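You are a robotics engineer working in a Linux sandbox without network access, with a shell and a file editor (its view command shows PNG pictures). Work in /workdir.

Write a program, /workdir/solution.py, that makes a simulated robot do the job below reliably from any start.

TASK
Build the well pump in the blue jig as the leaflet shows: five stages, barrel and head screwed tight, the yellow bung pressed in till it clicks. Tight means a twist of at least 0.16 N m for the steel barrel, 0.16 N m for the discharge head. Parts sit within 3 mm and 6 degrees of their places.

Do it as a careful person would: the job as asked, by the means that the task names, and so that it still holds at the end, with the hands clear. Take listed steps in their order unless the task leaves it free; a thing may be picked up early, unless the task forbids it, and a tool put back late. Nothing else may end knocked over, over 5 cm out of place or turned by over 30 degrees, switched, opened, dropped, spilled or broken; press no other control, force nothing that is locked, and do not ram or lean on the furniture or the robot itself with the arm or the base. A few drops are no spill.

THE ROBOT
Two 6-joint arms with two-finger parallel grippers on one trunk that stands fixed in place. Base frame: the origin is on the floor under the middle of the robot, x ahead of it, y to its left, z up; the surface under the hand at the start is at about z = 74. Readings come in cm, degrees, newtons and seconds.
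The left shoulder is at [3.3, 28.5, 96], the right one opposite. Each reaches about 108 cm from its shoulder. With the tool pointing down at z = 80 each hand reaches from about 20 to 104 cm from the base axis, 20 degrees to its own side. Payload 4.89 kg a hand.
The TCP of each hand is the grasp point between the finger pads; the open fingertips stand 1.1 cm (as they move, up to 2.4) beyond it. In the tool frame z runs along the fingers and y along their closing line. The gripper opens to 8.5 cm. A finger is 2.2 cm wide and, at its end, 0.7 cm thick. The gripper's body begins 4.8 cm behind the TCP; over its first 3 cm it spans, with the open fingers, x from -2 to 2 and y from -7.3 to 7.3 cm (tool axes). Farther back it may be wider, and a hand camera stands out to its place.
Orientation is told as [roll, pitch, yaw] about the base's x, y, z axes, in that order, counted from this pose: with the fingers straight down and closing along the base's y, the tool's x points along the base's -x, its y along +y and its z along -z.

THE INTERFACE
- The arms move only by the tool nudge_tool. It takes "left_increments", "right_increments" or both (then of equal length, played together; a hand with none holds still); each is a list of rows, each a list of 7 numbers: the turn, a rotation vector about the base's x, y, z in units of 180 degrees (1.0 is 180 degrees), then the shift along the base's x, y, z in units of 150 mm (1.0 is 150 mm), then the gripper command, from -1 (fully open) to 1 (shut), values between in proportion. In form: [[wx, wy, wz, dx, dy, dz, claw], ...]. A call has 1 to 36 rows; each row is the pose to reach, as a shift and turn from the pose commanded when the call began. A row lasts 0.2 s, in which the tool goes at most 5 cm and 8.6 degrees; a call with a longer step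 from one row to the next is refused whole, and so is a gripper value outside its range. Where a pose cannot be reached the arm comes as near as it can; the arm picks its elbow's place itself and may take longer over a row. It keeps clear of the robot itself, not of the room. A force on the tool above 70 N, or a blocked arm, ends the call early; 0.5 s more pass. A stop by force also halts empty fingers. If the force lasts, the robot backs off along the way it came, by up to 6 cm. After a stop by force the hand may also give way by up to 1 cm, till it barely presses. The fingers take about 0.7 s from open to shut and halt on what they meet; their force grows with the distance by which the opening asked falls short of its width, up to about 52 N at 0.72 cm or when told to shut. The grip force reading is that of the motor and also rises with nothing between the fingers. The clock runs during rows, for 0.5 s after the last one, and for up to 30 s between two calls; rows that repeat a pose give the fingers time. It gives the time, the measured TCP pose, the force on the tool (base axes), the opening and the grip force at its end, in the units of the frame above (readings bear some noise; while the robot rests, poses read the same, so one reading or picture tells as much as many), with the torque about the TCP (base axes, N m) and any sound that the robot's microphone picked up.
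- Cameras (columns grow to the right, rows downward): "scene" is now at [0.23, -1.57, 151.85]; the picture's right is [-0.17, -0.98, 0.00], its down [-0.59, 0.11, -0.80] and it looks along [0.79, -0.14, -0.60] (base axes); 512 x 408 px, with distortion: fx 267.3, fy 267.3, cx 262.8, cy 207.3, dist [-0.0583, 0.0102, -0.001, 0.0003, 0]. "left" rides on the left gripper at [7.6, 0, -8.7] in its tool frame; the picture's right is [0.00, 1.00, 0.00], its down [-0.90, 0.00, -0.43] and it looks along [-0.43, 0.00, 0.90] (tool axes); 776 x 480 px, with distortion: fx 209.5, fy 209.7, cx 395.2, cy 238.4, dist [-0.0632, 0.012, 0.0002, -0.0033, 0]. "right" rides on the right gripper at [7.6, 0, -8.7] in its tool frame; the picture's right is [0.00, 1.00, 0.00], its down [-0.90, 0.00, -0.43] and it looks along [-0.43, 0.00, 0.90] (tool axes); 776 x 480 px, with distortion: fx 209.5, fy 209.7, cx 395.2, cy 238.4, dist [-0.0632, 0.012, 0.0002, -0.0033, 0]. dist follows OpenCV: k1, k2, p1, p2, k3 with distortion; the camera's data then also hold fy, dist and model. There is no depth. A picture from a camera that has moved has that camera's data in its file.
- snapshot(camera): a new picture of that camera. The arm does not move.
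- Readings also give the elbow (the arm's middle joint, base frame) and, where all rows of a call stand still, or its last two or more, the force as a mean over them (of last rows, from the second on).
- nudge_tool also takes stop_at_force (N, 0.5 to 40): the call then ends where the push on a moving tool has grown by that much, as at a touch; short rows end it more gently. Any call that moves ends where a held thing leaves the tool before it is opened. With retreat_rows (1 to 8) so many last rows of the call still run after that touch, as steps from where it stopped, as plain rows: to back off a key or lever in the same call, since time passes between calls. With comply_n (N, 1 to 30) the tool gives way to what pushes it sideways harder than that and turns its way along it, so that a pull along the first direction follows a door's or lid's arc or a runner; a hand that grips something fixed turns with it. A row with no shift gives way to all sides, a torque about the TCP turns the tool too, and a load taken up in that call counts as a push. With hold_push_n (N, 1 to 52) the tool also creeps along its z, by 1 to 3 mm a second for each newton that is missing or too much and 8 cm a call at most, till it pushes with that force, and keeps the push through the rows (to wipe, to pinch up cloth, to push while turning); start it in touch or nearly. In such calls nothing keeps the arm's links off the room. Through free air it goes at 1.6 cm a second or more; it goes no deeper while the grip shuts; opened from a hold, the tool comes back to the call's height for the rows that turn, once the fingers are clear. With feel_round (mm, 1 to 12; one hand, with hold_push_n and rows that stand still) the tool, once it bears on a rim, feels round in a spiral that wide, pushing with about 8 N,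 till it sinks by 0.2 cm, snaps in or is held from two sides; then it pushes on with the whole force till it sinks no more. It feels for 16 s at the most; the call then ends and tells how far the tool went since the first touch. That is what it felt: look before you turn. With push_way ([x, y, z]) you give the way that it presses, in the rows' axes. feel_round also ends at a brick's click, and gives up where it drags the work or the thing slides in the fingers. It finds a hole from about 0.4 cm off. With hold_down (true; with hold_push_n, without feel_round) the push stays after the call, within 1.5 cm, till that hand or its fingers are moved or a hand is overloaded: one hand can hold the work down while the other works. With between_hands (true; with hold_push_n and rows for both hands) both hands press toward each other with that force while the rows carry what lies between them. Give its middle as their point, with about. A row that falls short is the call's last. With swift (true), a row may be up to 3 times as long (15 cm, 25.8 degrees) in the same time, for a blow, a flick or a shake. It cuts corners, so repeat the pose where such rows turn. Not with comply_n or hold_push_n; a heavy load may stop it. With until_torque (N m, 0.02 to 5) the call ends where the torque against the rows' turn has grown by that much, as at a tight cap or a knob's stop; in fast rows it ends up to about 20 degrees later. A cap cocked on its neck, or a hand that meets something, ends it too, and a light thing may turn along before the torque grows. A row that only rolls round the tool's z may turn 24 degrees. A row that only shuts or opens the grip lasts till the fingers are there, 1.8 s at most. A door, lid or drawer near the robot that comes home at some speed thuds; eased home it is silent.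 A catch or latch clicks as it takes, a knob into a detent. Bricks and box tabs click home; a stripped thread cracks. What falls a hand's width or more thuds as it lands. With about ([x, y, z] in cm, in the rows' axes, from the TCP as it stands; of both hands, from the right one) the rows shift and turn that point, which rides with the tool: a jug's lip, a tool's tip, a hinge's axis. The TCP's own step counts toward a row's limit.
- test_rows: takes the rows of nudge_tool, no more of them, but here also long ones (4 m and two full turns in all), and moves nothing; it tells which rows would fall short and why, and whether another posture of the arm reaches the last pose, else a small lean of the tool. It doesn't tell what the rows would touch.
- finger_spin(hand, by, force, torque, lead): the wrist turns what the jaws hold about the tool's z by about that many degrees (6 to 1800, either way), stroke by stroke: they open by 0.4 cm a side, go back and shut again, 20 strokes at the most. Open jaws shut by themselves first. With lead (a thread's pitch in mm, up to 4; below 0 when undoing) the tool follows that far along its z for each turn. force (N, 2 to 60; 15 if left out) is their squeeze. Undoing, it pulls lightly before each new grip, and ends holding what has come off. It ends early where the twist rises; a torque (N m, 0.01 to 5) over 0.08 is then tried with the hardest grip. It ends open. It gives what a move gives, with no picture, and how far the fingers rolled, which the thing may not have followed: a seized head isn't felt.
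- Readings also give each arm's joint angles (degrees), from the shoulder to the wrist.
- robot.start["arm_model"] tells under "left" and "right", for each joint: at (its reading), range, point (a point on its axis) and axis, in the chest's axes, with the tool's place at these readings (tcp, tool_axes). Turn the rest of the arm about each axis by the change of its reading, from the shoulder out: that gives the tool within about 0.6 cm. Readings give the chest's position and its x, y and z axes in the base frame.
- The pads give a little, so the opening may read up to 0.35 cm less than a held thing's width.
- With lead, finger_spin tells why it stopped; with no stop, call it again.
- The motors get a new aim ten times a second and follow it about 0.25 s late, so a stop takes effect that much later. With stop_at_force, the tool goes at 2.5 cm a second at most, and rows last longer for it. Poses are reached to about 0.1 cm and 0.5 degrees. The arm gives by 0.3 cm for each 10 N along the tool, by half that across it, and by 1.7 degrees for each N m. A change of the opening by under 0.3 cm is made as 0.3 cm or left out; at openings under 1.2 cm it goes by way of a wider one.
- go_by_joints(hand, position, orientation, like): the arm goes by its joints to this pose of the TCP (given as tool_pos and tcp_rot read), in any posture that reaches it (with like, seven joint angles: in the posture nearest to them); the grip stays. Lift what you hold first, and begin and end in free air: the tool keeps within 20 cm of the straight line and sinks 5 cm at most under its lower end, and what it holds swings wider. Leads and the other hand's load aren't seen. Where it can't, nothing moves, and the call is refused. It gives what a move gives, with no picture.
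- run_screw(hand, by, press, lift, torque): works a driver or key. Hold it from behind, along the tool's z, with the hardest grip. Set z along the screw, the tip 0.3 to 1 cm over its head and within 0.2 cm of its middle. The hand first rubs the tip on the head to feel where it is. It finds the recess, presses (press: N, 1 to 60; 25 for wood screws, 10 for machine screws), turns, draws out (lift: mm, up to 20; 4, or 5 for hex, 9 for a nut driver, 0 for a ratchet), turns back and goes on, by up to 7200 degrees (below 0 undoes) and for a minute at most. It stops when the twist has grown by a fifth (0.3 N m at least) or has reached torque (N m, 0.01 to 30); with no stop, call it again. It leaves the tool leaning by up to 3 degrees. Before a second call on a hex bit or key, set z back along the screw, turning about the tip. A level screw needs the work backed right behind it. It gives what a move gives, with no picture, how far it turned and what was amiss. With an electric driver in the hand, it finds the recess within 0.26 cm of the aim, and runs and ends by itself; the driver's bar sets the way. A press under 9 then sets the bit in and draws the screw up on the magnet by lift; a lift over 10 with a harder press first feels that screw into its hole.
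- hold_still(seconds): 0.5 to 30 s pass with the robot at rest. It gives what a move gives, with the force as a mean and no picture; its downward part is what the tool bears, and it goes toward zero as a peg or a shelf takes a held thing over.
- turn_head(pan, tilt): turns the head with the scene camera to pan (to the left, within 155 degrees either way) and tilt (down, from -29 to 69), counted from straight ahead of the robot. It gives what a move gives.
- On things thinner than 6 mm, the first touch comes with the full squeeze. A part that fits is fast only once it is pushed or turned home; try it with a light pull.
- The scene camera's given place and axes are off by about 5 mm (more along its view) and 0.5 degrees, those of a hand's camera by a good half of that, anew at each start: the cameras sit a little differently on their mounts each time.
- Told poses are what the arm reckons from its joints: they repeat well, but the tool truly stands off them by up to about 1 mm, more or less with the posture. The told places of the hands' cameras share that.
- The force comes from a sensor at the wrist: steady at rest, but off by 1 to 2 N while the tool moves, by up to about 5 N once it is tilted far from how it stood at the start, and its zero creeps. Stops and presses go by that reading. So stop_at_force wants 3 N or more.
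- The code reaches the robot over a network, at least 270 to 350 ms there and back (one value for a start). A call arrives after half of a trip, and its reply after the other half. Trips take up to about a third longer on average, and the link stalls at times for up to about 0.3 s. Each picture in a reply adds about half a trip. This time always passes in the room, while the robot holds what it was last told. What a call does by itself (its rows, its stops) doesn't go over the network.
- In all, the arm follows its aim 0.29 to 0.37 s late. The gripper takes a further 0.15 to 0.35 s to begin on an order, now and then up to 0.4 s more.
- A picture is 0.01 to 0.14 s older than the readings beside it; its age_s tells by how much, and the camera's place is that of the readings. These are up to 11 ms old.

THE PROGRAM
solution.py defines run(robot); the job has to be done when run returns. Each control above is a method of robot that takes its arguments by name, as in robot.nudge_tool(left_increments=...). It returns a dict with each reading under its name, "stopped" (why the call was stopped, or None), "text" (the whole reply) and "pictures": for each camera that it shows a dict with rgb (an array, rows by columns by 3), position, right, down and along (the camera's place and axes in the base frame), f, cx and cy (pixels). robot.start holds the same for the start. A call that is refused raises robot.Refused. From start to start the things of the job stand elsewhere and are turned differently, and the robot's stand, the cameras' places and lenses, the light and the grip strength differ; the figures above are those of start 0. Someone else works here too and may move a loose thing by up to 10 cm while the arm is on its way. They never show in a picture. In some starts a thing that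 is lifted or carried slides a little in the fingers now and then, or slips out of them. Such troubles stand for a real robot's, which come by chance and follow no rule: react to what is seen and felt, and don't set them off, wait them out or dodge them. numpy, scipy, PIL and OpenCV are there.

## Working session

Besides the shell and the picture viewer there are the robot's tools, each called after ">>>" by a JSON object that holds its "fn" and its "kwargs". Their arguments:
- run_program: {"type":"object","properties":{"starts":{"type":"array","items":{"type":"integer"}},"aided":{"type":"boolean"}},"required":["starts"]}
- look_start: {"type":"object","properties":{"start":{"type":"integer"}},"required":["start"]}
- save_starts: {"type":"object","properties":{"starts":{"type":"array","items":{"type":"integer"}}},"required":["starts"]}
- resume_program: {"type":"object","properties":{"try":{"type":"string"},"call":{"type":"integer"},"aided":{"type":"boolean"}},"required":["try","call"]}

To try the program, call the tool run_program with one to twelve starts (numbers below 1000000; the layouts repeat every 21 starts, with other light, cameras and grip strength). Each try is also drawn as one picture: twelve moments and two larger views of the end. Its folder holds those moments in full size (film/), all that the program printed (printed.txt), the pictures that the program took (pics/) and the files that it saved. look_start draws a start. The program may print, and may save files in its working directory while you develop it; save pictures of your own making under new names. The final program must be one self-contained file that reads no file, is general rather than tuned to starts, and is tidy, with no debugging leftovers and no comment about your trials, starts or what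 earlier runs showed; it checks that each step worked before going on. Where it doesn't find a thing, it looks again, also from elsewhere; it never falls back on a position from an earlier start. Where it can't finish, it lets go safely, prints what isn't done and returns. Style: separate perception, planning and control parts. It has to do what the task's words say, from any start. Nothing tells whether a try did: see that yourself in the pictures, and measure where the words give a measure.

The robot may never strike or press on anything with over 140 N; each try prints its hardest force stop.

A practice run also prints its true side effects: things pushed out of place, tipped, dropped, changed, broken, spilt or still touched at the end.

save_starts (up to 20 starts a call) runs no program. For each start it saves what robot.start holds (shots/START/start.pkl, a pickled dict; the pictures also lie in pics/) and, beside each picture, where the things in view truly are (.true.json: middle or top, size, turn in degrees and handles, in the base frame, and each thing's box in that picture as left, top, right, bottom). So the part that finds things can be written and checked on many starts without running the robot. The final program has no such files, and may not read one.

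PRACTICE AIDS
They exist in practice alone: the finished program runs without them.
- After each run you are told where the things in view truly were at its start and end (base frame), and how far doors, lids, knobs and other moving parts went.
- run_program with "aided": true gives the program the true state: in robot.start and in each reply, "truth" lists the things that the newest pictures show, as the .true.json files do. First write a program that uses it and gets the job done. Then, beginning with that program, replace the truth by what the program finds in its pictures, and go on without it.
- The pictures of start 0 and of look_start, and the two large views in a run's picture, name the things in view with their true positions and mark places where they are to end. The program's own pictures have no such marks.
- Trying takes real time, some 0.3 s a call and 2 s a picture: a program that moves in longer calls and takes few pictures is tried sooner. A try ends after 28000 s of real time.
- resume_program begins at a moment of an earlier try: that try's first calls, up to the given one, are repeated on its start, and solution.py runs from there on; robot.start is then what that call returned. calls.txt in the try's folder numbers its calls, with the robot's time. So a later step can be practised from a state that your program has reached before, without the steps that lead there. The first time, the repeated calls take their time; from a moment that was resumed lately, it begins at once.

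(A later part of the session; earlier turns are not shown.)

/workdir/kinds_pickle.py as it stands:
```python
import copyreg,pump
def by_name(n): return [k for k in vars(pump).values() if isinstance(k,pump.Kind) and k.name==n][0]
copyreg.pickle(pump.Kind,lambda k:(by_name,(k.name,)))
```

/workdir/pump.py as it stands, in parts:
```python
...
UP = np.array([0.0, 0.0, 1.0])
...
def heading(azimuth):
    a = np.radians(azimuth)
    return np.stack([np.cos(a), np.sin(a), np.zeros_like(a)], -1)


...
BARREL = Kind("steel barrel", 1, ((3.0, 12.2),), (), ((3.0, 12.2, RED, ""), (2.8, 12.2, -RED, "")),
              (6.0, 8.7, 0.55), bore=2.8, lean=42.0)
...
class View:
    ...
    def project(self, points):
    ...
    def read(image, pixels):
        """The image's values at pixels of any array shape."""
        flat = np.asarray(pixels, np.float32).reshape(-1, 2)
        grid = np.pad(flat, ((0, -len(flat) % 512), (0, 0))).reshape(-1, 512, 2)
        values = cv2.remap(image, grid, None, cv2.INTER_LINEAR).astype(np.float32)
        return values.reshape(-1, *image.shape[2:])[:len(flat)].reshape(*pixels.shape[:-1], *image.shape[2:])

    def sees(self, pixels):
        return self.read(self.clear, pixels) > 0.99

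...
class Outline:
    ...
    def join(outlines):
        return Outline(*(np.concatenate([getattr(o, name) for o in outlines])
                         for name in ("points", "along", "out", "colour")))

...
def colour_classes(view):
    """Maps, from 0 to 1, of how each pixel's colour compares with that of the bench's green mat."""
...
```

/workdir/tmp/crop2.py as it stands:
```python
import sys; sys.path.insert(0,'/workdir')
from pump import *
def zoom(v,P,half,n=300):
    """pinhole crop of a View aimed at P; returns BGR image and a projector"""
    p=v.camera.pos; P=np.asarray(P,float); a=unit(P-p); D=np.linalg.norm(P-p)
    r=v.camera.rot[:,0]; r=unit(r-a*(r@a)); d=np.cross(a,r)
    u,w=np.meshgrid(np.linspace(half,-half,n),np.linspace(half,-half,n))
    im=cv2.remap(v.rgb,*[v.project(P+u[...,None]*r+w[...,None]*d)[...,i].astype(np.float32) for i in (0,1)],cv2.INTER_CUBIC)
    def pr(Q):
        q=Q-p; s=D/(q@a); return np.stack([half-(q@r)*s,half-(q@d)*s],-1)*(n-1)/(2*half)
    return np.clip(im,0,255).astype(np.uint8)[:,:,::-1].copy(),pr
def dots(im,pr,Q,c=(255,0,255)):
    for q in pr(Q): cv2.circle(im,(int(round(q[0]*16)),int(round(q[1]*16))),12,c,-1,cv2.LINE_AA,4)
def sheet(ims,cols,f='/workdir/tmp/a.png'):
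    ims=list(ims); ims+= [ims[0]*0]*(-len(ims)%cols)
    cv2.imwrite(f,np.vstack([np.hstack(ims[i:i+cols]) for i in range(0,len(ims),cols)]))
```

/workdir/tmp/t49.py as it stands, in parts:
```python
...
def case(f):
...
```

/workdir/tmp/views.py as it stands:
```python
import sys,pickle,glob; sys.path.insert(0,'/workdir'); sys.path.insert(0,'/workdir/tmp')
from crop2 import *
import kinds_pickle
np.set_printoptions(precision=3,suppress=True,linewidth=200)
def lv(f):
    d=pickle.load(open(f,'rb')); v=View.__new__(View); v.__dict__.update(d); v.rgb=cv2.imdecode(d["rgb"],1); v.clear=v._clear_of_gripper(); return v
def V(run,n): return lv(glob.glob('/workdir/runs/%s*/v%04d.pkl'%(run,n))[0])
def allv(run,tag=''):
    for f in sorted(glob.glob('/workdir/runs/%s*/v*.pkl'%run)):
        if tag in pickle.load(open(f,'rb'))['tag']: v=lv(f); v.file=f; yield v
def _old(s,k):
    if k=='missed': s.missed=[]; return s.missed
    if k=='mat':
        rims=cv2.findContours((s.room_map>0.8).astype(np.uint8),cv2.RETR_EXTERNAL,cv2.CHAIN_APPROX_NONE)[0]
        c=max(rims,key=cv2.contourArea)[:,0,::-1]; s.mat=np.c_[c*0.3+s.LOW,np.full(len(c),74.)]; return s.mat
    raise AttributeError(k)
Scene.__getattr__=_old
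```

```bash
cd /workdir; cat src/h_build.py; cat dev.py; cat tmp/t49.py tmp/zs.py
```

```text
class Screwing:
    """Turns a part that rests on its thread, stroke by stroke. Angles count from the first grip, anticlockwise."""
    TIGHT = 0.5
    FULL_TURN = 360.0 * THREAD_LENGTH / THREAD_LEAD

    def __init__(self, arm, scene):
        self.arm, self.kind, self.axis = arm, arm.load.kind, arm.part.pos
        self.gap = self.kind.grip_width + 1.3
        self.grip = arm.measured.shifted(-UP * 0.25)
        self.low, self.high = turning_range(arm.kin, scene, self.grip, self.axis, self.gap)
        self.turned = 0.0

    @property
    def angle(self):
        return turn_vector(self.arm.aim.rot @ self.grip.rot.T)[2]

    def arc(self, goal, step):
        start = self.angle
        angles = np.linspace(start, goal, max(1, math.ceil(abs(goal - start) / step)) + 1)[1:]
        return [self.grip.turned(turn(UP, angle), self.axis) for angle in angles]

    def turn_to(self, goal, step, **options):
        """Returns whether the thread ended the turn early."""
        start = self.angle
        stopped = self.arm.play(self.arc(goal, step), **options)
        self.turned += start - self.angle
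        return bool(stopped)

    def take_back(self):
        """Grips the part anew, as far back as the arm reaches and the part's flats allow."""
        room = self.high + 1.5 - self.angle
        back = room - room % self.kind.flats if self.kind.flats else room
        if back > 5.0:
            self.arm.change_grip(self.gap, self.arc(self.angle + back, 8.0))
        if abs(self.arm.gap - self.kind.grip_width) > 0.4:
            raise Trouble(f"the fingers lost the {self.kind.name} while screwing it")

    def tighten(self):
        """Goes on by small steps while the thread resists. Returns the twist that it reached."""
        slack, twist = self.arm.twist(self.axis), 0.0
        for count in range(30):
            if twist > self.TIGHT or self.angle < self.low - 2.0 or (count > 4 and twist < 0.1):
                break
            self.turn_to(self.angle - 0.7, 0.7)
            twist = self.arm.twist(self.axis) - slack
        return twist

    def run(self):
        """Screws the part home. Returns the twist at the end, in N m, or zero if it never came tight."""
        self.arm.move(self.grip, 0.15)
        for _ in range(70):
            span = self.high - self.low
            if span < (self.kind.flats or 20.0) or self.turned > self.FULL_TURN + 720:
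                break
            goal = self.low + (span % self.kind.flats / 2 if self.kind.flats else 0.0)
            ending = self.turned + self.angle - goal > self.FULL_TURN - 40
            step, torque = (1.5, 0.25) if ending else (7.5 if self.turned else 3.0, 0.35)
            if goal < self.angle - 1.0 and self.turn_to(goal, step, until_torque=torque):
                twist = self.tighten()
                if twist > self.TIGHT:
                    return twist
            self.take_back()
        return 0.0


class Builder:
    """Goes through the leaflet's steps."""
    BESIDE = 10.0

    def __init__(self, robot):
        self.cell = Workcell(robot)
        self.hexagon = 0.0

    @property
    def scene(self):
        return self.cell.scene

    def key_for(self, step):
        return self.hexagon if step.kind is IMPELLER else self.scene.jig.pose.yaw

    def on_axis(self, arm, height, yaw=0.0):
        """The upright pose on the jig's axis, as this arm reckons it."""
        return upright(self.cell.jig_seen[arm.hand].pos * LEVEL + UP * height, yaw)

    def find_guide(self, arm, step, views):
        """Where the part stands by which this step's is aimed; if it is not seen, it is looked at from a bit higher."""
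        known = self.on_axis(arm, max(thing.pose.pos[2] for thing in self.scene.pump if thing.kind is step.guide))
        guide = measure(step.guide, views, known, [0.4, 0.4, 0.15, 0, 0, 0], 0.6)
        if guide is None:
            arm.move(arm.aim.shifted(UP * 2.0 - heading(azimuth_of(arm.aim.axis)) * 3.0))
            guide = measure(step.guide, [self.cell.check_hold(arm)], known, [0.4, 0.4, 0.4, 0, 0, 0], 0.9)
        return guide or known

    def line_up(self, arm, step):
        """Carries the load low to the pump's side, raises it and sets it over the pump."""
        cell, kind = self.cell, step.kind
        yaws = fitting_yaws(arm.kin, self.scene, arm.load, step, self.key_for(step))
        if not yaws:
            raise Trouble(f"no way to bring the {kind.name} into the pump")
        top, yaw = self.scene.pump_top(), yaws[0][1]
        guide, back = self.on_axis(arm, top + 1.0, yaw), -heading(yaw + arm.load.way)
        beside = arm.load.tool_for(guide.shifted(back * self.BESIDE))
        cell.travel(arm, staging_pose(arm.kin, self.scene, arm.load, beside))
        cell.travel(arm, beside)
        views = [cell.check_hold(arm, with_key=kind in (IMPELLER, HEAD))]
        if step.guide is not JIG:
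            arm.move(arm.load.tool_for(guide.shifted(back * (kind.radius + min(step.guide.radius, 2.8) + 0.3))))
            guide = self.find_guide(arm, step, views + [cell.check_hold(arm)])
        for _ in range(3):
            arm.move(arm.load.tool_for(upright(guide.pos * LEVEL + UP * (top + 0.5), yaw)), 1.0)
            view = cell.check_hold(arm)
            if step.guide is SHAFT:
                guide = measure(SHAFT, [view], guide, [0.2, 0.2, 0, 0, 0, 0], 0.15) or guide
            if np.linalg.norm((arm.part.pos - guide.pos)[:2]) < 0.05:
                break

    def lower(self, arm, step):
        """Brings the load down the pump's axis and pushes it in. Returns how far it stays short."""
        slant = np.zeros(3)
        if step.kind in (IMPELLER, BARREL):
            slant = (arm.part.pos - self.cell.jig_seen[arm.hand].pos) * LEVEL / (SHAFT.height - 2.0)
        for height, pace in ((self.scene.pump_top() - 1.2, 0.12), (step.entered + 1.1, 0.3), (step.entered - 0.5, 0.12)):
            depth = arm.part.pos[2] - max(height, step.entered - 0.5)
            if depth > 0.2 and arm.feel(arm.aim.shifted(-(UP + slant) * depth), pace):
                break
        return self.push(arm, step, slant)

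    @staticmethod
    def push(arm, step, slant=0.0):
        """Pushes the load down with the step's force. Returns how far it stays short."""
        left = max(arm.part.pos[2] - step.entered, 0.0)
        shift = (UP + slant * left / (left + 3.0)) * (left + 0.3 + 0.065 * step.push)
        arm.feel(arm.aim.shifted(-shift), 0.3 if left > 1.0 else 0.12, step.push)
        return arm.part.pos[2] - step.entered

    def work_in(self, arm, step):
        """Feels round, and turns a keyed part to and fro, till it sinks. Returns how far it stays short."""
        arm.play([arm.aim] * 3, hold_push_n=max(step.push, 10.0), push_way=[0, 0, -1], feel_round=3)
        arm.rest()
        left = self.push(arm, step)
        for angle in (4.0, -8.0, 12.0, -16.0) if step.key else ():
            if left < 0.5:
                break
            raised = arm.aim.shifted(UP * 0.15)
            arm.follow([raised] + line(raised, raised.turned(turn(UP, angle), arm.part.pos), swing=2.0))
            left = self.push(arm, step)
        return left

    @staticmethod
    def press(arm, slack, is_home):
        """Presses harder and harder, up to 56 N over the slack reading, till the load is home. Returns whether it is."""
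        for _ in range(25):
            if is_home() or arm.force[2] - slack > 56.0:
                break
            arm.move(arm.aim.shifted(-UP * 0.45), 0.15)
        arm.move(arm.aim.shifted(UP * (arm.measured.pos[2] - arm.aim.pos[2])), 0.5)
        return is_home()

    def screw(self, arm):
        """Screws the load down. Returns whether it came tight."""
        screwing = Screwing(arm, self.scene)
        load = self.cell.count_as_released(arm)
        twist = screwing.run()
        self.cell.count_as_held(arm, load)
        if twist:
            print(f"The {load.kind.name} is tightened with {twist:.2f} N m after {screwing.turned / 360:.2f} turns.")
        return twist > 0

    def withdraw(self, arm, slack):
        """Draws the load gently up out of the pump, unless the pump hangs on to it."""
        start = arm.measured
        arm.move(start.shifted(UP * 0.6), 0.15)
        clear = arm.aim.shifted(UP * max(self.scene.pump_top() + 1.0 - arm.part.pos[2], 0.1))
        if arm.force[2] < slack - 9.0 or arm.feel(clear, 0.3, 7.0):
            arm.move(start, 0.3)
            raise Trouble(f"the {arm.load.kind.name} is stuck in the pump")

    def fit(self, arm, step):
        """Puts the load into the pump. Returns whether it went in; if not, it is drawn out again."""
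        kind = step.kind
        if self.scene.off_axis(arm.part.pos) > 1.2:
            self.line_up(arm, step)
        slack, clicks = arm.force[2], arm.clicks
        left = self.lower(arm, step)
        if left > 0.2:
            left = self.work_in(arm, step)
        if left > 0.3 and step.seat + left < step.tight_below:
            self.press(arm, slack, lambda: arm.part.pos[2] < step.entered + 0.15)
        elif left > 0.45:
            self.withdraw(arm, slack)
            return False
        if kind is BUNG and not self.press(arm, slack, lambda: arm.clicks > clicks):
            raise Trouble("the yellow bung did not click")
        if step.catch == THREAD_LENGTH and (left < -0.3 or not self.screw(arm)):
            print(f"The {kind.name} does not meet its thread.")
            self.withdraw(arm, slack)
            arm.load = arm.load.flipped() if kind in REVERSIBLE else arm.load
            return False
        if kind in (SHAFT, IMPELLER):
            self.hexagon = arm.part.yaw
        return True

    def release(self, arm, step):
        """Lets go, draws back and looks at the part from above and from the side. Returns whether it is seen to sit."""
        kind, back = step.kind, -heading(azimuth_of(arm.aim.axis))
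        seat = upright(arm.part.pos * LEVEL + UP * (POCKET_FLOOR + step.seat))
        self.cell.let_go(arm)
        arm.move(arm.aim.shifted(UP * (1.0 if kind is SHAFT else kind.height - kind.grip[1] + 0.9)), 1.0)
        views = [arm.look()]
        arm.move(arm.aim.shifted(back * 8.0), 1.5)
        views.append(arm.look())
        return sits_at(measure(kind, views, seat, [0.3, 0.3, 0.6, 4, 4, 0], 0.5), seat)

    def trace(self, arm, step, place, was_home):
        """Looks round a place for the step's part and notes where it is. Returns whether it is out of its place."""
        kind, scene = step.kind, self.scene
        missing, seat = scene.missing(kind), self.on_axis(arm, step.entered, self.key_for(step))
        views = self.cell.overlook(arm, place)
        pose = measure_on_axis(kind, views, seat, scene.pump_top()) if scene.off_axis(place) < 4.0 else None
        if pose is None:
            self.cell.locate(arm, kind, place, views)
        elif not (was_home and sits_at(pose, seat)):
            height = pose.pos[2] if pose.pos[2] > step.entered + 0.4 else step.entered
            scene.things.append(Thing(kind, upright(pose.pos * LEVEL + UP * height, seat.yaw)))
        return scene.missing(kind) < missing

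    def do(self, step):
        """Fits the step's part. One that falls, or is seen out of its place, is traced and fitted again."""
        doubted, self.cell.regrips = False, 0
        for _ in range(10):
            try:
                arm = self.cell.fetch(step, self.key_for(step))
                if not self.fit(arm, step):
                    continue
                top = arm.part.apply(UP * step.kind.height)
                if self.release(arm, step) or step.catch or doubted or not self.trace(arm, step, top, True):
                    self.scene.pump.append(Thing(step.kind, self.on_axis(arm, POCKET_FLOOR + step.seat)))
                    return
                doubted = True
                print(f"The {step.kind.name} is not in its place.")
            except Slid as slid:
                print(f"Taking a part anew: {slid}.")
            except Dropped as drop:
                print(f"Looking for a part: {drop}.")
                top = drop.arm.part.apply(UP * step.kind.height)
                self.cell.let_go(drop.arm)
                self.trace(drop.arm, step, top, False)
        raise Trouble(f"the {step.kind.name} did not go into the pump")

    def build(self):
        self.cell.look_round()
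        for step in STEPS:
            self.do(step)

    def empty_hand(self, arm):
        """Puts down what the hand holds, or leaves it where it is if it is in the pump."""
        if arm.load and (self.scene.off_axis(arm.part.pos) > 1.2 or arm.part.pos[2] > self.scene.pump_top()):
            self.cell.put_down(arm)
        elif arm.claw > 0.99:
            arm.load = None
            arm.set_gap(arm.gap + 1.5)
            arm.move(arm.aim.shifted(-arm.aim.axis * 7.0), 1.0)

    def finish(self):
        """Takes both hands, empty, away from the work."""
        for action, arm in itertools.product((self.empty_hand, self.cell.park), self.cell.arms.values()):
            try:
                if self.scene:
                    action(arm)
            except (Trouble, arm.robot.Refused) as trouble:
                arm.load = None
                print(f"While clearing the {arm.hand} hand: {trouble}.")


def run(robot):
    builder = Builder(robot)
    try:
        builder.build()
        print("The pump is built.")
    except (Trouble, robot.Refused) as trouble:
        done = len(builder.scene.pump) if builder.scene else 0
        print(f"Stopped: {trouble}. Not fitted: {', '.join(step.kind.name for step in STEPS[done:])}.")
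    builder.finish()
"""development hooks: logs, saved views, resumable state"""
import sys,pickle,time,inspect,os,traceback
sys.path.insert(0,'/workdir')
import pump,kinds_pickle
from pump import *
np.set_printoptions(precision=2,suppress=True,linewidth=200)
LOG=open('log.txt','w')
def log(*a): print(*a,file=LOG,flush=True)
class Counted:
    def __init__(s,robot,n=0): s.r=robot; s.n=n; s.start=robot.start; s.Refused=robot.Refused; s.truth=None; s.last=None; s.step=-1
    def __getattr__(s,k):
        f=getattr(s.r,k)
        def g(**kw):
            s.n+=1; r=f(**kw); s.last=r
            if r.get('truth'): s.truth=r['truth']
            known=('time','left_','right_','chest','head pan')
            extra=[l for l in r['text'].split('\n') if l.strip() and not l.startswith(known) and 'joints allow a turn' not in l and 'changed by as much' not in l and k!='snapshot' and len(l)<400]
            if extra: log('   #',s.n,' | '.join(extra)[:420])
            return r
        return g
R=None
def where():
    return '/'.join(f.function for f in inspect.stack(0)[2:6][::-1] if f.function not in ('run','follow','<module>','<listcomp>','_run_code','_run_module_as_main'))
def hook(robot,n=0):
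    global R; R=Counted(robot,n)
    play,look=Arm.play,Arm.look
    def play2(a,poses,**o):
        r='EXC'; w=where()
        try: r=play(a,poses,**o); return r
        finally:
            m=a.measured; part=(m@a.load.in_tool).pos if a.load else m.pos
            log('%d t%.0f %s %s n%d'%(R.n,a.reply['time'],a.hand[0],w,len(poses)),'part' if a.load else 'tcp',part,'az %.0f'%azimuth_of(m.axis),'off',m.pos-poses[-1].pos,'F',a.force.round(1),'T',a.torque,'gap',a.gap,a.reply[a.hand+'_grasp_force'],('STOP '+r[11:18]) if r else '')
    def look2(a):
        v=look(a); d=dict(vars(v)); d['rgb']=cv2.imencode('.png',v.rgb.astype(np.uint8))[1]; d.pop('clear'); d.update(tag=where(),hand=a.hand,load=a.load,truth=R.truth,n=R.n,step=getattr(R,'__dict__').get('step'))
        pickle.dump(d,open('v%04d.pkl'%R.n,'wb')); log(R.n,'LOOK',a.hand[0],d['tag'],'F',a.force.round(1),'T',a.torque,'gap',a.gap); return v
    Arm.play,Arm.look=play2,look2
    return R
def save(obj,name):
    arms=obj.cell.arms.values(); keep=[a.reply for a in arms]
    for a in arms: a.robot=None; a.reply={k:v for k,v in a.reply.items() if k!='pictures'}
    pickle.dump((R.n,obj),open('state_%s.pkl'%name,'wb')); log('STATE',name,R.n)
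    for a,k in zip(arms,keep): a.robot=R; a.reply=k
def truth(word,near=None):
    ts=[t for t in R.truth or [] if word in t['name']]
    if near is not None: ts=sorted(ts,key=lambda t:np.linalg.norm(np.array(t['centre'])-near))[:1]
    return [(t['centre'],t['yaw'],t['tilt'],t['foot_top_z'][0]) for t in ts]
def load(robot,run,name):
    n,obj=pickle.load(open('/workdir/runs/%s/state_%s.pkl'%(run,name),'rb')); hook(robot,n)
    for a in obj.cell.arms.values(): a.robot=R
    return obj

def watch(b):
    """logs results and saves states while a Builder works"""
    B=Builder; do,rel,trace,low,work,put,search=B.do,B.release,B.trace,B.lower,B.work_in,Workcell.put_down,Scene.search
    def do2(s,step):
        i=len(s.scene.pump); R.step=i; save(s,'b%d'%i); t=time.time()
        do(s,step); log('DONE',i,'real %.0f s'%(time.time()-t))
    def rel2(s,arm,step):
        pose=arm.part; ok=rel(s,arm,step)
        log('RESULT',R.step,step.kind.name,arm.hand,'part',pose.pos,ok,truth(step.kind.name[-4:],pose.pos+UP*step.kind.height/2))
        if not ok: print('unseen',R.step,R.n)
        return ok
    def trace2(s,arm,step,place,home):
        save(s,'trace%d_%d'%(R.step,R.n)); before=list(s.scene.things); r=trace(s,arm,step,place,home)
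        new=[t for t in s.scene.things if t not in before]
        log('TRACE',R.step,R.n,r); return r
    def search2(s,kind,views,place,reach=20.0):
        pickle.dump((s,kind,place,R.n,len(views),R.truth),open('search_%d.pkl'%R.n,'wb')); before=list(s.things); t0=time.process_time(); r=search(s,kind,views,place,reach)
        new=[t for t in s.things if t not in before]
        log('SEARCH',R.n,kind.name,'r%d %.0fs'%(reach,time.process_time()-t0),[(t.kind.name,t.middle.round(1).tolist(),round(t.pose.tilt),round(azimuth_of(t.pose.axis)),round(float(t.score),2),'T' if t.tumbled else 'S') for t in new],'gone',[t.kind.name for t in before if t not in s.things],truth(kind.name[-4:],r.middle if r else place)); return r
    def low2(s,arm,step):
        l=low(s,arm,step); log('LEFT',R.step,'%.2f'%l); return l
    def work2(s,arm,step):
        l0=arm.part.pos[2]-step.entered; save(s,'blocked%d_%d'%(R.step,R.n)); l=work(s,arm,step); print('work',R.step,'%.2f>%.2f'%(l0,l)); return l
    def put2(s,arm):
        k=arm.load.kind; lean=arm.load.lean; put(s,arm); log('PUT',k.name,'lean %.0f'%lean,[(t.middle,round(t.pose.tilt)) for t in s.scene.things[-1:]])
    G=Workcell.check_hold.__globals__; held=G['measure_held']
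    def held2(kind,view,pose):
        p=held(kind,view,pose)
        if p is None: log('HELD none')
        elif abs((p.pos-pose.pos)@pose.axis)>0.02: log('HELD slid',kind.name,p.pos-pose.pos,round(p.tilt,1),truth(kind.name[-4:],pose.pos))
        return p
    G['measure_held']=held2
    B.do,B.release,B.trace,B.lower,B.work_in,Workcell.put_down,Scene.search=do2,rel2,trace2,low2,work2,put2,search2
def start_number():
    import re; m=re.search(r'start(\d+)',os.getcwd()); return int(m.group(1)) if m else None
def let_slip(a,poses,share,play=None):
    """opens the fingers part of the way through a move, to practise the recovery"""
    play=play or Arm.play; k=int(len(poses)*share); load,a.load=a.load,None
    if k: play(a,poses[:k])
    a.open_on_the_way(load.width+0.7); play(a,(poses[k:]+[poses[-1]]*3)[:3]); a.claw=1.0; play(a,[a.aim]); a.load=load
    log('INJECTED',load.kind.name,a.part.pos,'tilt %.0f'%a.part.tilt); raise Dropped(a)
def inject(plan):
    """plan: {step: (which move after the grip, share)}"""
    follow,count=Arm.follow,Workcell.count_as_held; st={'k':0}
    def count2(s,arm,load): st['k']=0; count(s,arm,load)
    def follow2(a,poses):
        if a.load and R.step in plan:
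            st['k']+=1
            if st['k']>plan[R.step][0]: let_slip(a,poses,plan.pop(R.step)[1])
        follow(a,poses)
    Arm.follow,Workcell.count_as_held=follow2,count2
def go(b,first=None,last=20):
    watch(b)
    try:
        if first is None: b.cell.look_round()
        elif first: first()
        for step in STEPS[len(b.scene.pump):last]: b.do(step)
        print('BUILT')
    except (Trouble,R.Refused) as e:
        log(traceback.format_exc()); print('STOPPED',R.n,b.scene and len(b.scene.pump),e); save(b,'stopped')
    except Exception as e:
        log(traceback.format_exc()); print('ERROR',R.n,traceback.format_exc()[-400:]); save(b,'stopped'); return
    b.finish()
import sys,time; sys.path.insert(0,'/workdir/tmp')
from views import *
import pump
W={'suction housing':'housing','strainer band':'band','pump shaft':'pump shaft','valve seat':'seat'}
def case(f):
    s,kind,place,n,k,truth=pickle.load(open(f,'rb')); run=f.split('/')[1]
    fs=[g for g in sorted(glob.glob('runs/%s/v*.pkl'%run)) if int(g[-8:-4])<=n][-k:]; views=[lv(g) for g in fs]
    if not hasattr(s,'mat'):
        rims=cv2.findContours((s.room_map>0.8).astype(np.uint8),cv2.RETR_EXTERNAL,cv2.CHAIN_APPROX_NONE)[0]
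        c=max(rims,key=cv2.contourArea)[:,0,::-1]; s.mat=np.c_[c*0.3+s.LOW,np.full(len(c),74.)]
    T={}
    for v in views:
        for t in v.truth or []: T[t['name'],tuple(np.round(t['centre']))]=t
    mine=[t for t in T.values() if kind.name in t['name'] or kind.name.split()[-1] in t['name'].split() and 'stand' not in t['name']]
    known=[t for t in s.things+s.pump if t.kind is kind]
    mine=[t for t in mine if all(np.linalg.norm(k.middle-t['centre'])>1.5 for k in known)]
    # how wrong the known things are
    wrong=0
    for t in T.values():
        if np.linalg.norm((np.array(t['centre'])-place)[:2])<20 and t not in mine and 'jig' not in t['name'] and all(np.linalg.norm(k.middle-t['centre'])>1.0 for k in s.things+s.pump): wrong+=1
    return s,kind,place,views,mine,wrong
if __name__=='__main__':
    fs=sorted(glob.glob('runs/020_*/search_*.pkl'),key=lambda f:(f.split('/')[1],int(f.split('_')[-1][:-4])))[int(sys.argv[1])::int(sys.argv[2])]
    for f in fs:
        s,kind,place,views,mine,wrong=case(f); t0=time.time()
        th=s.search(kind,views,place)
        mine=sorted(mine,key=lambda t:np.linalg.norm(np.array(t['centre'])-(th.middle if th else place)))
        tr=mine[0] if mine else None
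        err=np.linalg.norm(th.middle-tr['centre']) if th and tr else -1
        print(f[14:-4].replace('/search',''),'%-8s'%kind.name[-8:],'w%d'%wrong,'%.0fs'%(time.time()-t0),'est',(th.middle.round(1),round(th.pose.tilt),round(float(th.score),2),'T' if th.tumbled else 'S') if th else None,'true',(tr['centre'],tr['tilt'],'d%.0f'%np.linalg.norm((tr['centre']-place)[:2])) if tr else None,'err %.1f'%err,flush=True)
import sys; sys.path.insert(0,'/workdir/tmp')
from views import *
# zs.py start:call ...  zoomed views of a search round the found place
ims=[]
for a in sys.argv[1:]:
    run,n,*P=a.split(':'); d='/workdir/runs/%s'%glob.glob('/workdir/runs/*_start'+run)[-1].split('/')[-1] if '_' not in run else '/workdir/runs/'+run
    s,kind,place,N,k,truth=pickle.load(open(d+'/search_%s.pkl'%n,'rb'))
    fs=[f for f in sorted(glob.glob(d+'/v*.pkl')) if int(f[-8:-4])<=N][-k:]
    place=np.array(eval(P[0]),float) if P else place
    for f in (fs+fs)[:3]:
        im,_=zoom(lv(f),place,9 if kind.is_long else 5,280); cv2.putText(im,run+':'+f[-8:-4],(3,15),0,0.5,(0,0,255),1); ims.append(im)
sheet(ims,6)
```

```bash
cd /workdir; cat > tmp/t58.py <<'P'
import sys; sys.path.insert(0,'/workdir/tmp')
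from t49 import *
for f in ['66/search_779','69/search_180','71/search_194','72/search_275']:
    s,kind,place,views,mine,wrong=case('runs/021_start%s.pkl'%f)
    print(f,kind.name,place,[(m['centre'],m['tilt']) for m in mine],len(views))
    c=np.array(mine[0]['centre']); foot=c-UP*kind.height/2
    ring=heading(np.arange(0,360,3.))
    for v in views:
        cl=colour_classes(v); print('  cam',v.camera.pos.round(0))
        spots=[(2.9,12.2),(2.4,12.2),(2.0,12.2),(1.0,12.2),(3.4,12.2),(3.8,12.2)] if kind is BARREL else [(0.15,14),(0.3,14),(0.7,14),(1.0,14),(0.68,4),(1.5,4),(0.45,12.4),(0.1,13.2),(0.1,10),(0.1,8),(0.1,6)]
        for r,h in spots:
            px=v.project(foot+ring*r+UP*h)
            print('    ',r,h,'vis %.2f'%v.sees(px).mean(),' '.join('%s %.2f'%(k,v.read(cl[k],px).mean()) for k in ('thing','warm','grey','pale','black','shade')))
P
python3 tmp/t58.py
```

```text
66/search_779 steel barrel [ 94.053 -27.94   89.415] [([94.0, -28.0, 80.1], 0)] 3
  cam [ 89. -30. 108.]
     2.9 12.2 vis 1.00 thing 1.00 warm 0.98 grey 0.97 pale 0.79 black 0.02 shade 0.15
     2.4 12.2 vis 1.00 thing 0.05 warm 0.00 grey 0.00 pale 0.00 black 0.02 shade 1.00
     2.0 12.2 vis 1.00 thing 0.01 warm 0.00 grey 0.00 pale 0.00 black 0.00 shade 1.00
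     1.0 12.2 vis 1.00 thing 0.01 warm 0.00 grey 0.00 pale 0.00 black 0.00 shade 1.00
     3.4 12.2 vis 1.00 thing 0.00 warm 0.00 grey 0.00 pale 0.00 black 0.00 shade 0.57
     3.8 12.2 vis 1.00 thing 0.00 warm 0.00 grey 0.00 pale 0.00 black 0.00 shade 0.53
  cam [ 92. -33. 108.]
     2.9 12.2 vis 1.00 thing 1.00 warm 0.99 grey 0.97 pale 0.81 black 0.03 shade 0.14
     2.4 12.2 vis 1.00 thing 0.03 warm 0.00 grey 0.00 pale 0.00 black 0.01 shade 1.00
     2.0 12.2 vis 1.00 thing 0.01 warm 0.00 grey 0.00 pale 0.00 black 0.00 shade 1.00
     1.0 12.2 vis 1.00 thing 0.00 warm 0.00 grey 0.00 pale 0.00 black 0.00 shade 1.00
     3.4 12.2 vis 1.00 thing 0.00 warm 0.00 grey 0.00 pale 0.00 black 0.00 shade 0.56
     3.8 12.2 vis 1.00 thing 0.00 warm 0.00 grey 0.00 pale 0.00 black 0.00 shade 0.52
  cam [ 92. -34. 108.]
     2.9 12.2 vis 1.00 thing 1.00 warm 0.95 grey 0.93 pale 0.78 black 0.04 shade 0.14
     2.4 12.2 vis 1.00 thing 0.02 warm 0.00 grey 0.00 pale 0.00 black 0.00 shade 1.00
     2.0 12.2 vis 1.00 thing 0.00 warm 0.00 grey 0.00 pale 0.00 black 0.00 shade 1.00
     1.0 12.2 vis 1.00 thing 0.00 warm 0.00 grey 0.00 pale 0.00 black 0.00 shade 1.00
     3.4 12.2 vis 1.00 thing 0.00 warm 0.00 grey 0.00 pale 0.00 black 0.00 shade 0.56
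     3.8 12.2 vis 1.00 thing 0.00 warm 0.00 grey 0.00 pale 0.00 black 0.00 shade 0.52
69/search_180 pump shaft [94.485 14.985 92.42 ] [([94.5, 15.0, 81.4], 0)] 3
  cam [ 90.  19. 106.]
     0.15 14 vis 1.00 thing 1.00 warm 1.00 grey 1.00 pale 1.00 black 0.00 shade 0.00
     0.3 14 vis 1.00 thing 0.98 warm 0.96 grey 0.96 pale 0.76 black 0.01 shade 0.14
     0.7 14 vis 1.00 thing 0.01 warm 0.01 grey 0.01 pale 0.00 black 0.00 shade 0.46
     1.0 14 vis 1.00 thing 0.04 warm 0.03 grey 0.03 pale 0.02 black 0.00 shade 0.43
     0.68 4 vis 1.00 thing 0.95 warm 0.94 grey 0.93 pale 0.77 black 0.02 shade 0.19
     1.5 4 vis 1.00 thing 0.90 warm 0.90 grey 0.90 pale 0.86 black 0.00 shade 0.13
     0.45 12.4 vis 1.00 thing 0.30 warm 0.29 grey 0.29 pale 0.24 black 0.00 shade 0.72
     0.1 13.2 vis 1.00 thing 1.00 warm 1.00 grey 0.94 pale 0.60 black 0.12 shade 0.35
     0.1 10 vis 1.00 thing 0.00 warm 0.00 grey 0.00 pale 0.00 black 0.00 shade 1.00
     0.1 8 vis 1.00 thing 0.06 warm 0.02 grey 0.02 pale 0.00 black 0.00 shade 1.00
     0.1 6 vis 1.00 thing 0.77 warm 0.75 grey 0.74 pale 0.01 black 0.03 shade 0.86
  cam [ 93.  21. 106.]
     0.15 14 vis 1.00 thing 1.00 warm 1.00 grey 1.00 pale 1.00 black 0.00 shade 0.00
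     0.3 14 vis 1.00 thing 0.99 warm 0.98 grey 0.98 pale 0.84 black 0.00 shade 0.09
     0.7 14 vis 1.00 thing 0.02 warm 0.01 grey 0.01 pale 0.00 black 0.00 shade 0.42
     1.0 14 vis 1.00 thing 0.07 warm 0.07 grey 0.07 pale 0.05 black 0.00 shade 0.36
     0.68 4 vis 1.00 thing 0.96 warm 0.95 grey 0.95 pale 0.78 black 0.00 shade 0.18
     1.5 4 vis 1.00 thing 0.90 warm 0.89 grey 0.89 pale 0.85 black 0.00 shade 0.13
     0.45 12.4 vis 1.00 thing 0.29 warm 0.28 grey 0.28 pale 0.21 black 0.00 shade 0.71
     0.1 13.2 vis 1.00 thing 1.00 warm 1.00 grey 0.97 pale 0.68 black 0.06 shade 0.24
     0.1 10 vis 1.00 thing 0.00 warm 0.00 grey 0.00 pale 0.00 black 0.00 shade 1.00
     0.1 8 vis 1.00 thing 0.11 warm 0.05 grey 0.05 pale 0.00 black 0.01 shade 1.00
     0.1 6 vis 1.00 thing 0.78 warm 0.76 grey 0.76 pale 0.00 black 0.00 shade 0.90
  cam [ 90.  22. 106.]
     0.15 14 vis 1.00 thing 1.00 warm 1.00 grey 1.00 pale 1.00 black 0.00 shade 0.00
     0.3 14 vis 1.00 thing 0.99 warm 0.99 grey 0.99 pale 0.82 black 0.00 shade 0.12
     0.7 14 vis 1.00 thing 0.00 warm 0.00 grey 0.00 pale 0.00 black 0.00 shade 0.41
     1.0 14 vis 1.00 thing 0.01 warm 0.00 grey 0.00 pale 0.00 black 0.00 shade 0.40
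     0.68 4 vis 1.00 thing 0.98 warm 0.98 grey 0.98 pale 0.79 black 0.00 shade 0.17
     1.5 4 vis 1.00 thing 0.91 warm 0.91 grey 0.91 pale 0.82 black 0.00 shade 0.15
     0.45 12.4 vis 1.00 thing 0.24 warm 0.21 grey 0.18 pale 0.08 black 0.05 shade 0.87
     0.1 13.2 vis 1.00 thing 0.92 warm 0.76 grey 0.63 pale 0.26 black 0.29 shade 0.70
     0.1 10 vis 1.00 thing 0.00 warm 0.00 grey 0.00 pale 0.00 black 0.00 shade 1.00
     0.1 8 vis 1.00 thing 0.00 warm 0.00 grey 0.00 pale 0.00 black 0.00 shade 1.00
     0.1 6 vis 1.00 thing 0.83 warm 0.82 grey 0.82 pale 0.00 black 0.00 shade 0.90
71/search_194 pump shaft [81.828 13.952 95.242] [([82.5, 14.3, 81.0], 0)] 3
  cam [ 78.  17. 109.]
     0.15 14 vis 1.00 thing 1.00 warm 1.00 grey 1.00 pale 1.00 black 0.00 shade 0.00
     0.3 14 vis 1.00 thing 0.94 warm 0.92 grey 0.92 pale 0.69 black 0.00 shade 0.24
     0.7 14 vis 1.00 thing 0.12 warm 0.00 grey 0.00 pale 0.00 black 0.00 shade 0.82
     1.0 14 vis 1.00 thing 0.27 warm 0.00 grey 0.00 pale 0.00 black 0.00 shade 0.65
     0.68 4 vis 1.00 thing 0.80 warm 0.79 grey 0.79 pale 0.73 black 0.00 shade 0.25
     1.5 4 vis 1.00 thing 0.00 warm 0.00 grey 0.00 pale 0.00 black 0.00 shade 0.94
     0.45 12.4 vis 1.00 thing 0.34 warm 0.32 grey 0.32 pale 0.25 black 0.00 shade 0.72
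     0.1 13.2 vis 1.00 thing 0.99 warm 0.98 grey 0.97 pale 0.77 black 0.01 shade 0.17
     0.1 10 vis 1.00 thing 0.00 warm 0.00 grey 0.00 pale 0.00 black 0.00 shade 1.00
     0.1 8 vis 1.00 thing 0.00 warm 0.00 grey 0.00 pale 0.00 black 0.00 shade 1.00
     0.1 6 vis 1.00 thing 0.04 warm 0.01 grey 0.01 pale 0.00 black 0.00 shade 1.00
  cam [ 80.  19. 109.]
     0.15 14 vis 1.00 thing 1.00 warm 1.00 grey 1.00 pale 1.00 black 0.00 shade 0.00
     0.3 14 vis 1.00 thing 1.00 warm 0.98 grey 0.98 pale 0.75 black 0.00 shade 0.16
     0.7 14 vis 1.00 thing 0.52 warm 0.00 grey 0.00 pale 0.00 black 0.00 shade 0.61
     1.0 14 vis 1.00 thing 0.51 warm 0.03 grey 0.03 pale 0.03 black 0.00 shade 0.56
     0.68 4 vis 1.00 thing 0.78 warm 0.77 grey 0.77 pale 0.72 black 0.00 shade 0.26
     1.5 4 vis 1.00 thing 0.00 warm 0.00 grey 0.00 pale 0.00 black 0.00 shade 0.91
     0.45 12.4 vis 1.00 thing 0.40 warm 0.37 grey 0.36 pale 0.28 black 0.01 shade 0.71
     0.1 13.2 vis 1.00 thing 1.00 warm 1.00 grey 1.00 pale 0.83 black 0.00 shade 0.11
     0.1 10 vis 1.00 thing 0.00 warm 0.00 grey 0.00 pale 0.00 black 0.00 shade 1.00
     0.1 8 vis 1.00 thing 0.00 warm 0.00 grey 0.00 pale 0.00 black 0.00 shade 1.00
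     0.1 6 vis 1.00 thing 0.01 warm 0.00 grey 0.00 pale 0.00 black 0.00 shade 1.00
  cam [ 84.  19. 109.]
     0.15 14 vis 1.00 thing 1.00 warm 1.00 grey 1.00 pale 1.00 black 0.00 shade 0.00
     0.3 14 vis 1.00 thing 1.00 warm 0.99 grey 0.99 pale 0.84 black 0.00 shade 0.10
     0.7 14 vis 1.00 thing 0.40 warm 0.12 grey 0.12 pale 0.12 black 0.00 shade 0.65
     1.0 14 vis 1.00 thing 0.35 warm 0.13 grey 0.13 pale 0.13 black 0.00 shade 0.61
     0.68 4 vis 1.00 thing 0.79 warm 0.78 grey 0.78 pale 0.71 black 0.00 shade 0.27
     1.5 4 vis 1.00 thing 0.00 warm 0.00 grey 0.00 pale 0.00 black 0.00 shade 0.96
     0.45 12.4 vis 1.00 thing 0.42 warm 0.39 grey 0.38 pale 0.28 black 0.02 shade 0.69
     0.1 13.2 vis 1.00 thing 1.00 warm 1.00 grey 1.00 pale 0.98 black 0.00 shade 0.02
     0.1 10 vis 1.00 thing 0.00 warm 0.00 grey 0.00 pale 0.00 black 0.00 shade 1.00
     0.1 8 vis 1.00 thing 0.00 warm 0.00 grey 0.00 pale 0.00 black 0.00 shade 1.00
     0.1 6 vis 1.00 thing 0.00 warm 0.00 grey 0.00 pale 0.00 black 0.00 shade 1.00
72/search_275 pump shaft [81.989 20.012 81.   ] [([81.8, 20.1, 81.0], 0)] 3
  cam [ 78.  23. 102.]
     0.15 14 vis 1.00 thing 1.00 warm 1.00 grey 1.00 pale 1.00 black 0.00 shade 0.00
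     0.3 14 vis 1.00 thing 0.81 warm 0.76 grey 0.76 pale 0.73 black 0.00 shade 0.08
     0.7 14 vis 1.00 thing 0.00 warm 0.00 grey 0.00 pale 0.00 black 0.00 shade 0.42
     1.0 14 vis 1.00 thing 0.00 warm 0.00 grey 0.00 pale 0.00 black 0.00 shade 0.34
     0.68 4 vis 1.00 thing 0.74 warm 0.73 grey 0.73 pale 0.69 black 0.00 shade 0.30
     1.5 4 vis 1.00 thing 0.01 warm 0.00 grey 0.00 pale 0.00 black 0.00 shade 0.64
     0.45 12.4 vis 1.00 thing 0.34 warm 0.33 grey 0.32 pale 0.27 black 0.01 shade 0.70
     0.1 13.2 vis 1.00 thing 1.00 warm 1.00 grey 1.00 pale 0.99 black 0.00 shade 0.00
     0.1 10 vis 1.00 thing 0.00 warm 0.00 grey 0.00 pale 0.00 black 0.00 shade 1.00
     0.1 8 vis 1.00 thing 0.02 warm 0.00 grey 0.00 pale 0.00 black 0.00 shade 1.00
     0.1 6 vis 1.00 thing 0.00 warm 0.00 grey 0.00 pale 0.00 black 0.00 shade 1.00
  cam [ 80.  25. 102.]
     0.15 14 vis 1.00 thing 1.00 warm 1.00 grey 1.00 pale 1.00 black 0.00 shade 0.00
     0.3 14 vis 1.00 thing 0.85 warm 0.79 grey 0.79 pale 0.77 black 0.00 shade 0.04
     0.7 14 vis 1.00 thing 0.00 warm 0.00 grey 0.00 pale 0.00 black 0.00 shade 0.31
     1.0 14 vis 1.00 thing 0.01 warm 0.00 grey 0.00 pale 0.00 black 0.00 shade 0.28
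     0.68 4 vis 1.00 thing 0.73 warm 0.72 grey 0.72 pale 0.70 black 0.00 shade 0.29
     1.5 4 vis 1.00 thing 0.01 warm 0.00 grey 0.00 pale 0.00 black 0.00 shade 0.63
     0.45 12.4 vis 1.00 thing 0.36 warm 0.31 grey 0.31 pale 0.26 black 0.01 shade 0.66
     0.1 13.2 vis 1.00 thing 1.00 warm 1.00 grey 1.00 pale 0.99 black 0.00 shade 0.01
     0.1 10 vis 1.00 thing 0.03 warm 0.00 grey 0.00 pale 0.00 black 0.00 shade 1.00
     0.1 8 vis 1.00 thing 0.02 warm 0.00 grey 0.00 pale 0.00 black 0.00 shade 1.00
     0.1 6 vis 1.00 thing 0.00 warm 0.00 grey 0.00 pale 0.00 black 0.00 shade 1.00
  cam [ 84.  25. 102.]
     0.15 14 vis 1.00 thing 1.00 warm 1.00 grey 1.00 pale 1.00 black 0.00 shade 0.00
     0.3 14 vis 1.00 thing 0.78 warm 0.73 grey 0.73 pale 0.71 black 0.00 shade 0.05
     0.7 14 vis 1.00 thing 0.00 warm 0.00 grey 0.00 pale 0.00 black 0.00 shade 0.34
     1.0 14 vis 1.00 thing 0.02 warm 0.00 grey 0.00 pale 0.00 black 0.00 shade 0.30
     0.68 4 vis 1.00 thing 0.72 warm 0.70 grey 0.70 pale 0.65 black 0.00 shade 0.33
     1.5 4 vis 1.00 thing 0.05 warm 0.00 grey 0.00 pale 0.00 black 0.04 shade 0.66
     0.45 12.4 vis 1.00 thing 0.35 warm 0.33 grey 0.32 pale 0.28 black 0.02 shade 0.62
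     0.1 13.2 vis 1.00 thing 1.00 warm 1.00 grey 1.00 pale 0.96 black 0.00 shade 0.04
     0.1 10 vis 1.00 thing 0.76 warm 0.03 grey 0.00 pale 0.00 black 0.66 shade 1.00
     0.1 8 vis 1.00 thing 0.16 warm 0.00 grey 0.00 pale 0.00 black 0.07 shade 1.00
     0.1 6 vis 1.00 thing 0.00 warm 0.00 grey 0.00 pale 0.00 black 0.00 shade 1.00
```

```bash
cd /workdir; grep -h "^SEARCH" runs/02[01]_*/log.txt | grep -E "shaft r|barrel r|housing r" | cut -c1-230
```

```text
SEARCH 779 steel barrel r20 1s [] gone [] [([94.0, -28.0, 80.1], -141.0, 0, 74.0)]
SEARCH 835 steel barrel r20 1s [] gone [] [([94.0, -28.0, 80.1], -141.0, 0, 74.0)]
SEARCH 849 steel barrel r20 1s [] gone [] [([94.0, -28.0, 80.1], -141.0, 0, 74.0)]
SEARCH 860 steel barrel r20 1s [] gone [] [([94.0, -28.0, 80.1], -141.0, 0, 74.0)]
SEARCH 870 steel barrel r20 1s [] gone [] [([94.0, -28.0, 80.1], -141.0, 0, 74.0)]
SEARCH 118 suction housing r20 1s [] gone [] [([98.6, 6.4, 76.9], 61.0, 94, 73.4)]
SEARCH 172 suction housing r20 1s [('suction housing', [99.1, 6.0, 77.3], 103, 69, 0.45, 'T')] gone [] [([98.6, 6.4, 76.9], 61.0, 94, 73.4)]
SEARCH 183 suction housing r9 1s [] gone [] [([98.6, 6.4, 76.9], 61.0, 94, 73.4)]
SEARCH 199 suction housing r20 1s [] gone [] [([98.6, 6.4, 76.9], 61.0, 94, 73.4)]
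SEARCH 210 suction housing r20 1s [] gone [] [([98.6, 6.4, 76.9], 61.0, 94, 73.4)]
SEARCH 221 suction housing r20 1s [] gone [] [([98.6, 6.4, 76.9], 61.0, 94, 73.4)]
SEARCH 180 pump shaft r20 1s [] gone [] [([94.5, 15.0, 81.4], -93.0, 0, 74.4)]
SEARCH 234 pump shaft r20 1s [('pump shaft', [116.0, 55.1, 74.7], 92, -177, 0.36, 'T')] gone [] [([94.5, 15.0, 81.4], -93.0, 0, 74.4)]
SEARCH 243 pump shaft r9 1s [] gone [] [([94.5, 15.0, 81.4], -93.0, 0, 74.4)]
SEARCH 253 pump shaft r20 1s [('pump shaft', [115.7, 55.0, 74.7], 92, -3, 0.33, 'T')] gone [] [([94.5, 15.0, 81.4], -93.0, 0, 74.4)]
SEARCH 262 pump shaft r9 1s [] gone [] [([94.5, 15.0, 81.4], -93.0, 0, 74.4)]
SEARCH 272 pump shaft r20 1s [] gone [] [([94.5, 15.0, 81.4], -93.0, 0, 74.4)]
SEARCH 283 pump shaft r20 1s [] gone [] [([94.5, 15.0, 81.4], -93.0, 0, 74.4)]
SEARCH 116 suction housing r20 0s [('suction housing', [84.0, -9.4, 76.6], 0, -159, 0.96, 'S')] gone [] [([84.0, -9.5, 76.6], 3.0, 0, 74.0)]
SEARCH 125 suction housing r9 2s [] gone [] [([87.1, -15.8, 76.6], 7.0, 0, 74.0)]
SEARCH 194 pump shaft r20 1s [] gone [] [([82.5, 14.3, 81.0], -113.0, 0, 74.0)]
SEARCH 247 pump shaft r20 1s [('pump shaft', [109.7, -60.0, 74.7], 92, 178, 0.53, 'T')] gone [] [([82.5, 14.3, 81.0], -113.0, 0, 74.0)]
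SEARCH 256 pump shaft r9 1s [('pump shaft', [111.8, -60.2, 74.7], 92, 178, 0.37, 'T')] gone [] [([82.5, 14.3, 81.0], -113.0, 0, 74.0)]
SEARCH 276 pump shaft r20 1s [('pump shaft', [109.8, -60.1, 74.7], 92, 178, 0.53, 'T')] gone [] [([82.5, 14.3, 81.0], -113.0, 0, 74.0)]
SEARCH 287 pump shaft r9 1s [('pump shaft', [113.1, -60.2, 74.7], 92, 2, 0.36, 'T')] gone [] [([82.5, 14.3, 81.0], -113.0, 0, 74.0)]
SEARCH 121 suction housing r20 0s [('impeller', [83.9, 16.9, 74.8], 0, -84, 0.95, 'S'), ('suction housing', [84.0, 9.9, 76.6], 0, -74, 0.95, 'S')] gone ['impeller'] [([84.0, 9.8, 76.6], 1.0, 0, 74.0)]
SEARCH 133 suction housing r9 0s [('suction housing', [84.0, 9.9, 76.6], 0, -57, 0.95, 'S')] gone [] [([84.0, 9.8, 76.6], 1.0, 0, 74.0)]
SEARCH 234 pump shaft r20 2s [('impeller', [85.3, 9.9, 74.8], 0, 114, 0.95, 'S'), ('pump shaft', [80.9, 22.6, 74.7], 92, -156, 0.43, 'T')] gone ['impeller'] [([80.9, 22.5, 74.8], 106.0, 93, 73.1)]
SEARCH 248 pump shaft r9 1s [('pump shaft', [81.0, 22.4, 74.7], 92, -156, 0.54, 'T')] gone [] [([80.9, 22.5, 74.8], 106.0, 93, 73.1)]
SEARCH 275 pump shaft r20 2s [] gone [] [([81.8, 20.1, 81.0], -80.0, 0, 74.0)]
SEARCH 329 pump shaft r20 1s [('pump shaft', [113.8, 64.9, 74.7], 92, -179, 0.41, 'T')] gone [] [([81.8, 20.1, 81.0], -80.0, 0, 74.0)]
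SEARCH 338 pump shaft r9 1s [('pump shaft', [113.9, 65.0, 74.7], 92, -179, 0.33, 'T')] gone [] [([81.8, 20.1, 81.0], -80.0, 0, 74.0)]
```

```bash
cd /workdir; cat tmp/views.py tmp/ed.py; cat build.sh mkdev.sh; ls tmp/*.py | tr '\n' ' '; nproc; ls runs | tr '\n' ' '
```

```text
import sys,pickle,glob; sys.path.insert(0,'/workdir'); sys.path.insert(0,'/workdir/tmp')
from crop2 import *
import kinds_pickle
np.set_printoptions(precision=3,suppress=True,linewidth=200)
def lv(f):
    d=pickle.load(open(f,'rb')); v=View.__new__(View); v.__dict__.update(d); v.rgb=cv2.imdecode(d["rgb"],1); v.clear=v._clear_of_gripper(); return v
def V(run,n): return lv(glob.glob('/workdir/runs/%s*/v%04d.pkl'%(run,n))[0])
def allv(run,tag=''):
    for f in sorted(glob.glob('/workdir/runs/%s*/v*.pkl'%run)):
        if tag in pickle.load(open(f,'rb'))['tag']: v=lv(f); v.file=f; yield v
def _old(s,k):
    if k=='missed': s.missed=[]; return s.missed
    if k=='mat':
        rims=cv2.findContours((s.room_map>0.8).astype(np.uint8),cv2.RETR_EXTERNAL,cv2.CHAIN_APPROX_NONE)[0]
        c=max(rims,key=cv2.contourArea)[:,0,::-1]; s.mat=np.c_[c*0.3+s.LOW,np.full(len(c),74.)]; return s.mat
    raise AttributeError(k)
Scene.__getattr__=_old
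def sub(f,a,b):
    f='/workdir/src/'+f; s=open(f).read(); assert s.count(a)==1,(f,a,s.count(a)); open(f,'w').write(s.replace(a,b))
def between(f,a,z,b):
    f='/workdir/src/'+f; s=open(f).read(); assert s.count(a)==1,(f,a,s.count(a)); i=s.index(a); j=s.index(z,i+len(a)) if z else len(s); open(f,'w').write(s[:i]+b+s[j:])
#!/bin/sh
# joins the parts into pump.py
cd /workdir; python3 - <<'P'
import glob
parts=[open(f).read().strip('\n') for f in sorted(glob.glob('src/*.py'))]
open('pump.py','w').write('\n\n\n'.join(parts)+'\n')
P
#!/bin/sh
# solution.py = the program with the development hooks and the run() given on stdin, in one file
cd /workdir; ./build.sh
{ cat pump.py; cat <<'Q'

import sys,types,copyreg
pump=types.ModuleType('pump'); pump.__dict__.update(globals()); sys.modules['pump']=pump
for _v in list(globals().values()):
    if isinstance(_v,type) and _v.__module__==Pose.__module__ and _v is not Pose: _v.__module__='pump'
Pose.__module__='pump'
def by_name(n): return [k for k in vars(pump).values() if isinstance(k,Kind) and k.name==n][0]
by_name.__module__='kinds_pickle'; sys.modules['kinds_pickle']=types.ModuleType('kinds_pickle'); sys.modules['kinds_pickle'].by_name=by_name
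copyreg.pickle(Kind,lambda k:(by_name,(k.name,)))
Q
grep -v "^import pump,kinds_pickle\|^from pump import\|^sys.path.insert" dev.py; cat; } > solution.py
tmp/bad.py tmp/cal.py tmp/col.py tmp/crop.py tmp/crop2.py tmp/det.py tmp/dims.py tmp/ed.py tmp/lint.py tmp/mem.py tmp/mock.py tmp/mos.py tmp/ortho.py tmp/rect.py tmp/show.py tmp/sol_stack.py tmp/t1.py tmp/t10.py tmp/t11.py tmp/t12.py tmp/t13.py tmp/t14.py tmp/t15.py tmp/t16.py tmp/t17.py tmp/t18.py tmp/t19.py tmp/t2.py tmp/t3.py tmp/t30.py tmp/t4.py tmp/t40.py tmp/t41.py tmp/t42.py tmp/t43.py tmp/t44.py tmp/t45.py tmp/t46.py tmp/t47.py tmp/t48.py tmp/t49.py tmp/t5.py tmp/t50.py tmp/t51.py tmp/t52.py tmp/t53.py tmp/t54.py tmp/t55.py tmp/t56.py tmp/t57.py tmp/t58.py tmp/t6.py tmp/t7.py tmp/t8.py tmp/t9.py tmp/views.py tmp/zs.py 2
002_start1 003_start0 004_start0 005_start0 006_start0 007_start0 007_start1 007_start7 008_start2 008_start21 008_start28 008_start3 008_start4 008_start5 008_start6 008_start8 008_start9 009_start0 009_start1 010_start0 010_start1 011_start0 012_start0 013_start0 013_start2 013_start5 014_start0 014_start2 014_start3 014_start9 015_start0 016_start0 017_start0 018_start0 019_start1 019_start21 019_start22 019_start23 019_start24 019_start26 019_start30 019_start4 019_start5 019_start6 019_start7 019_start8 020_start42 020_start43 020_start44 020_start45 020_start46 020_start47 020_start48 020_start49 020_start50 020_start51 021_start63 021_start64 021_start65 021_start66 021_start67 021_start68 021_start69 021_start70 021_start71 021_start72 
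```

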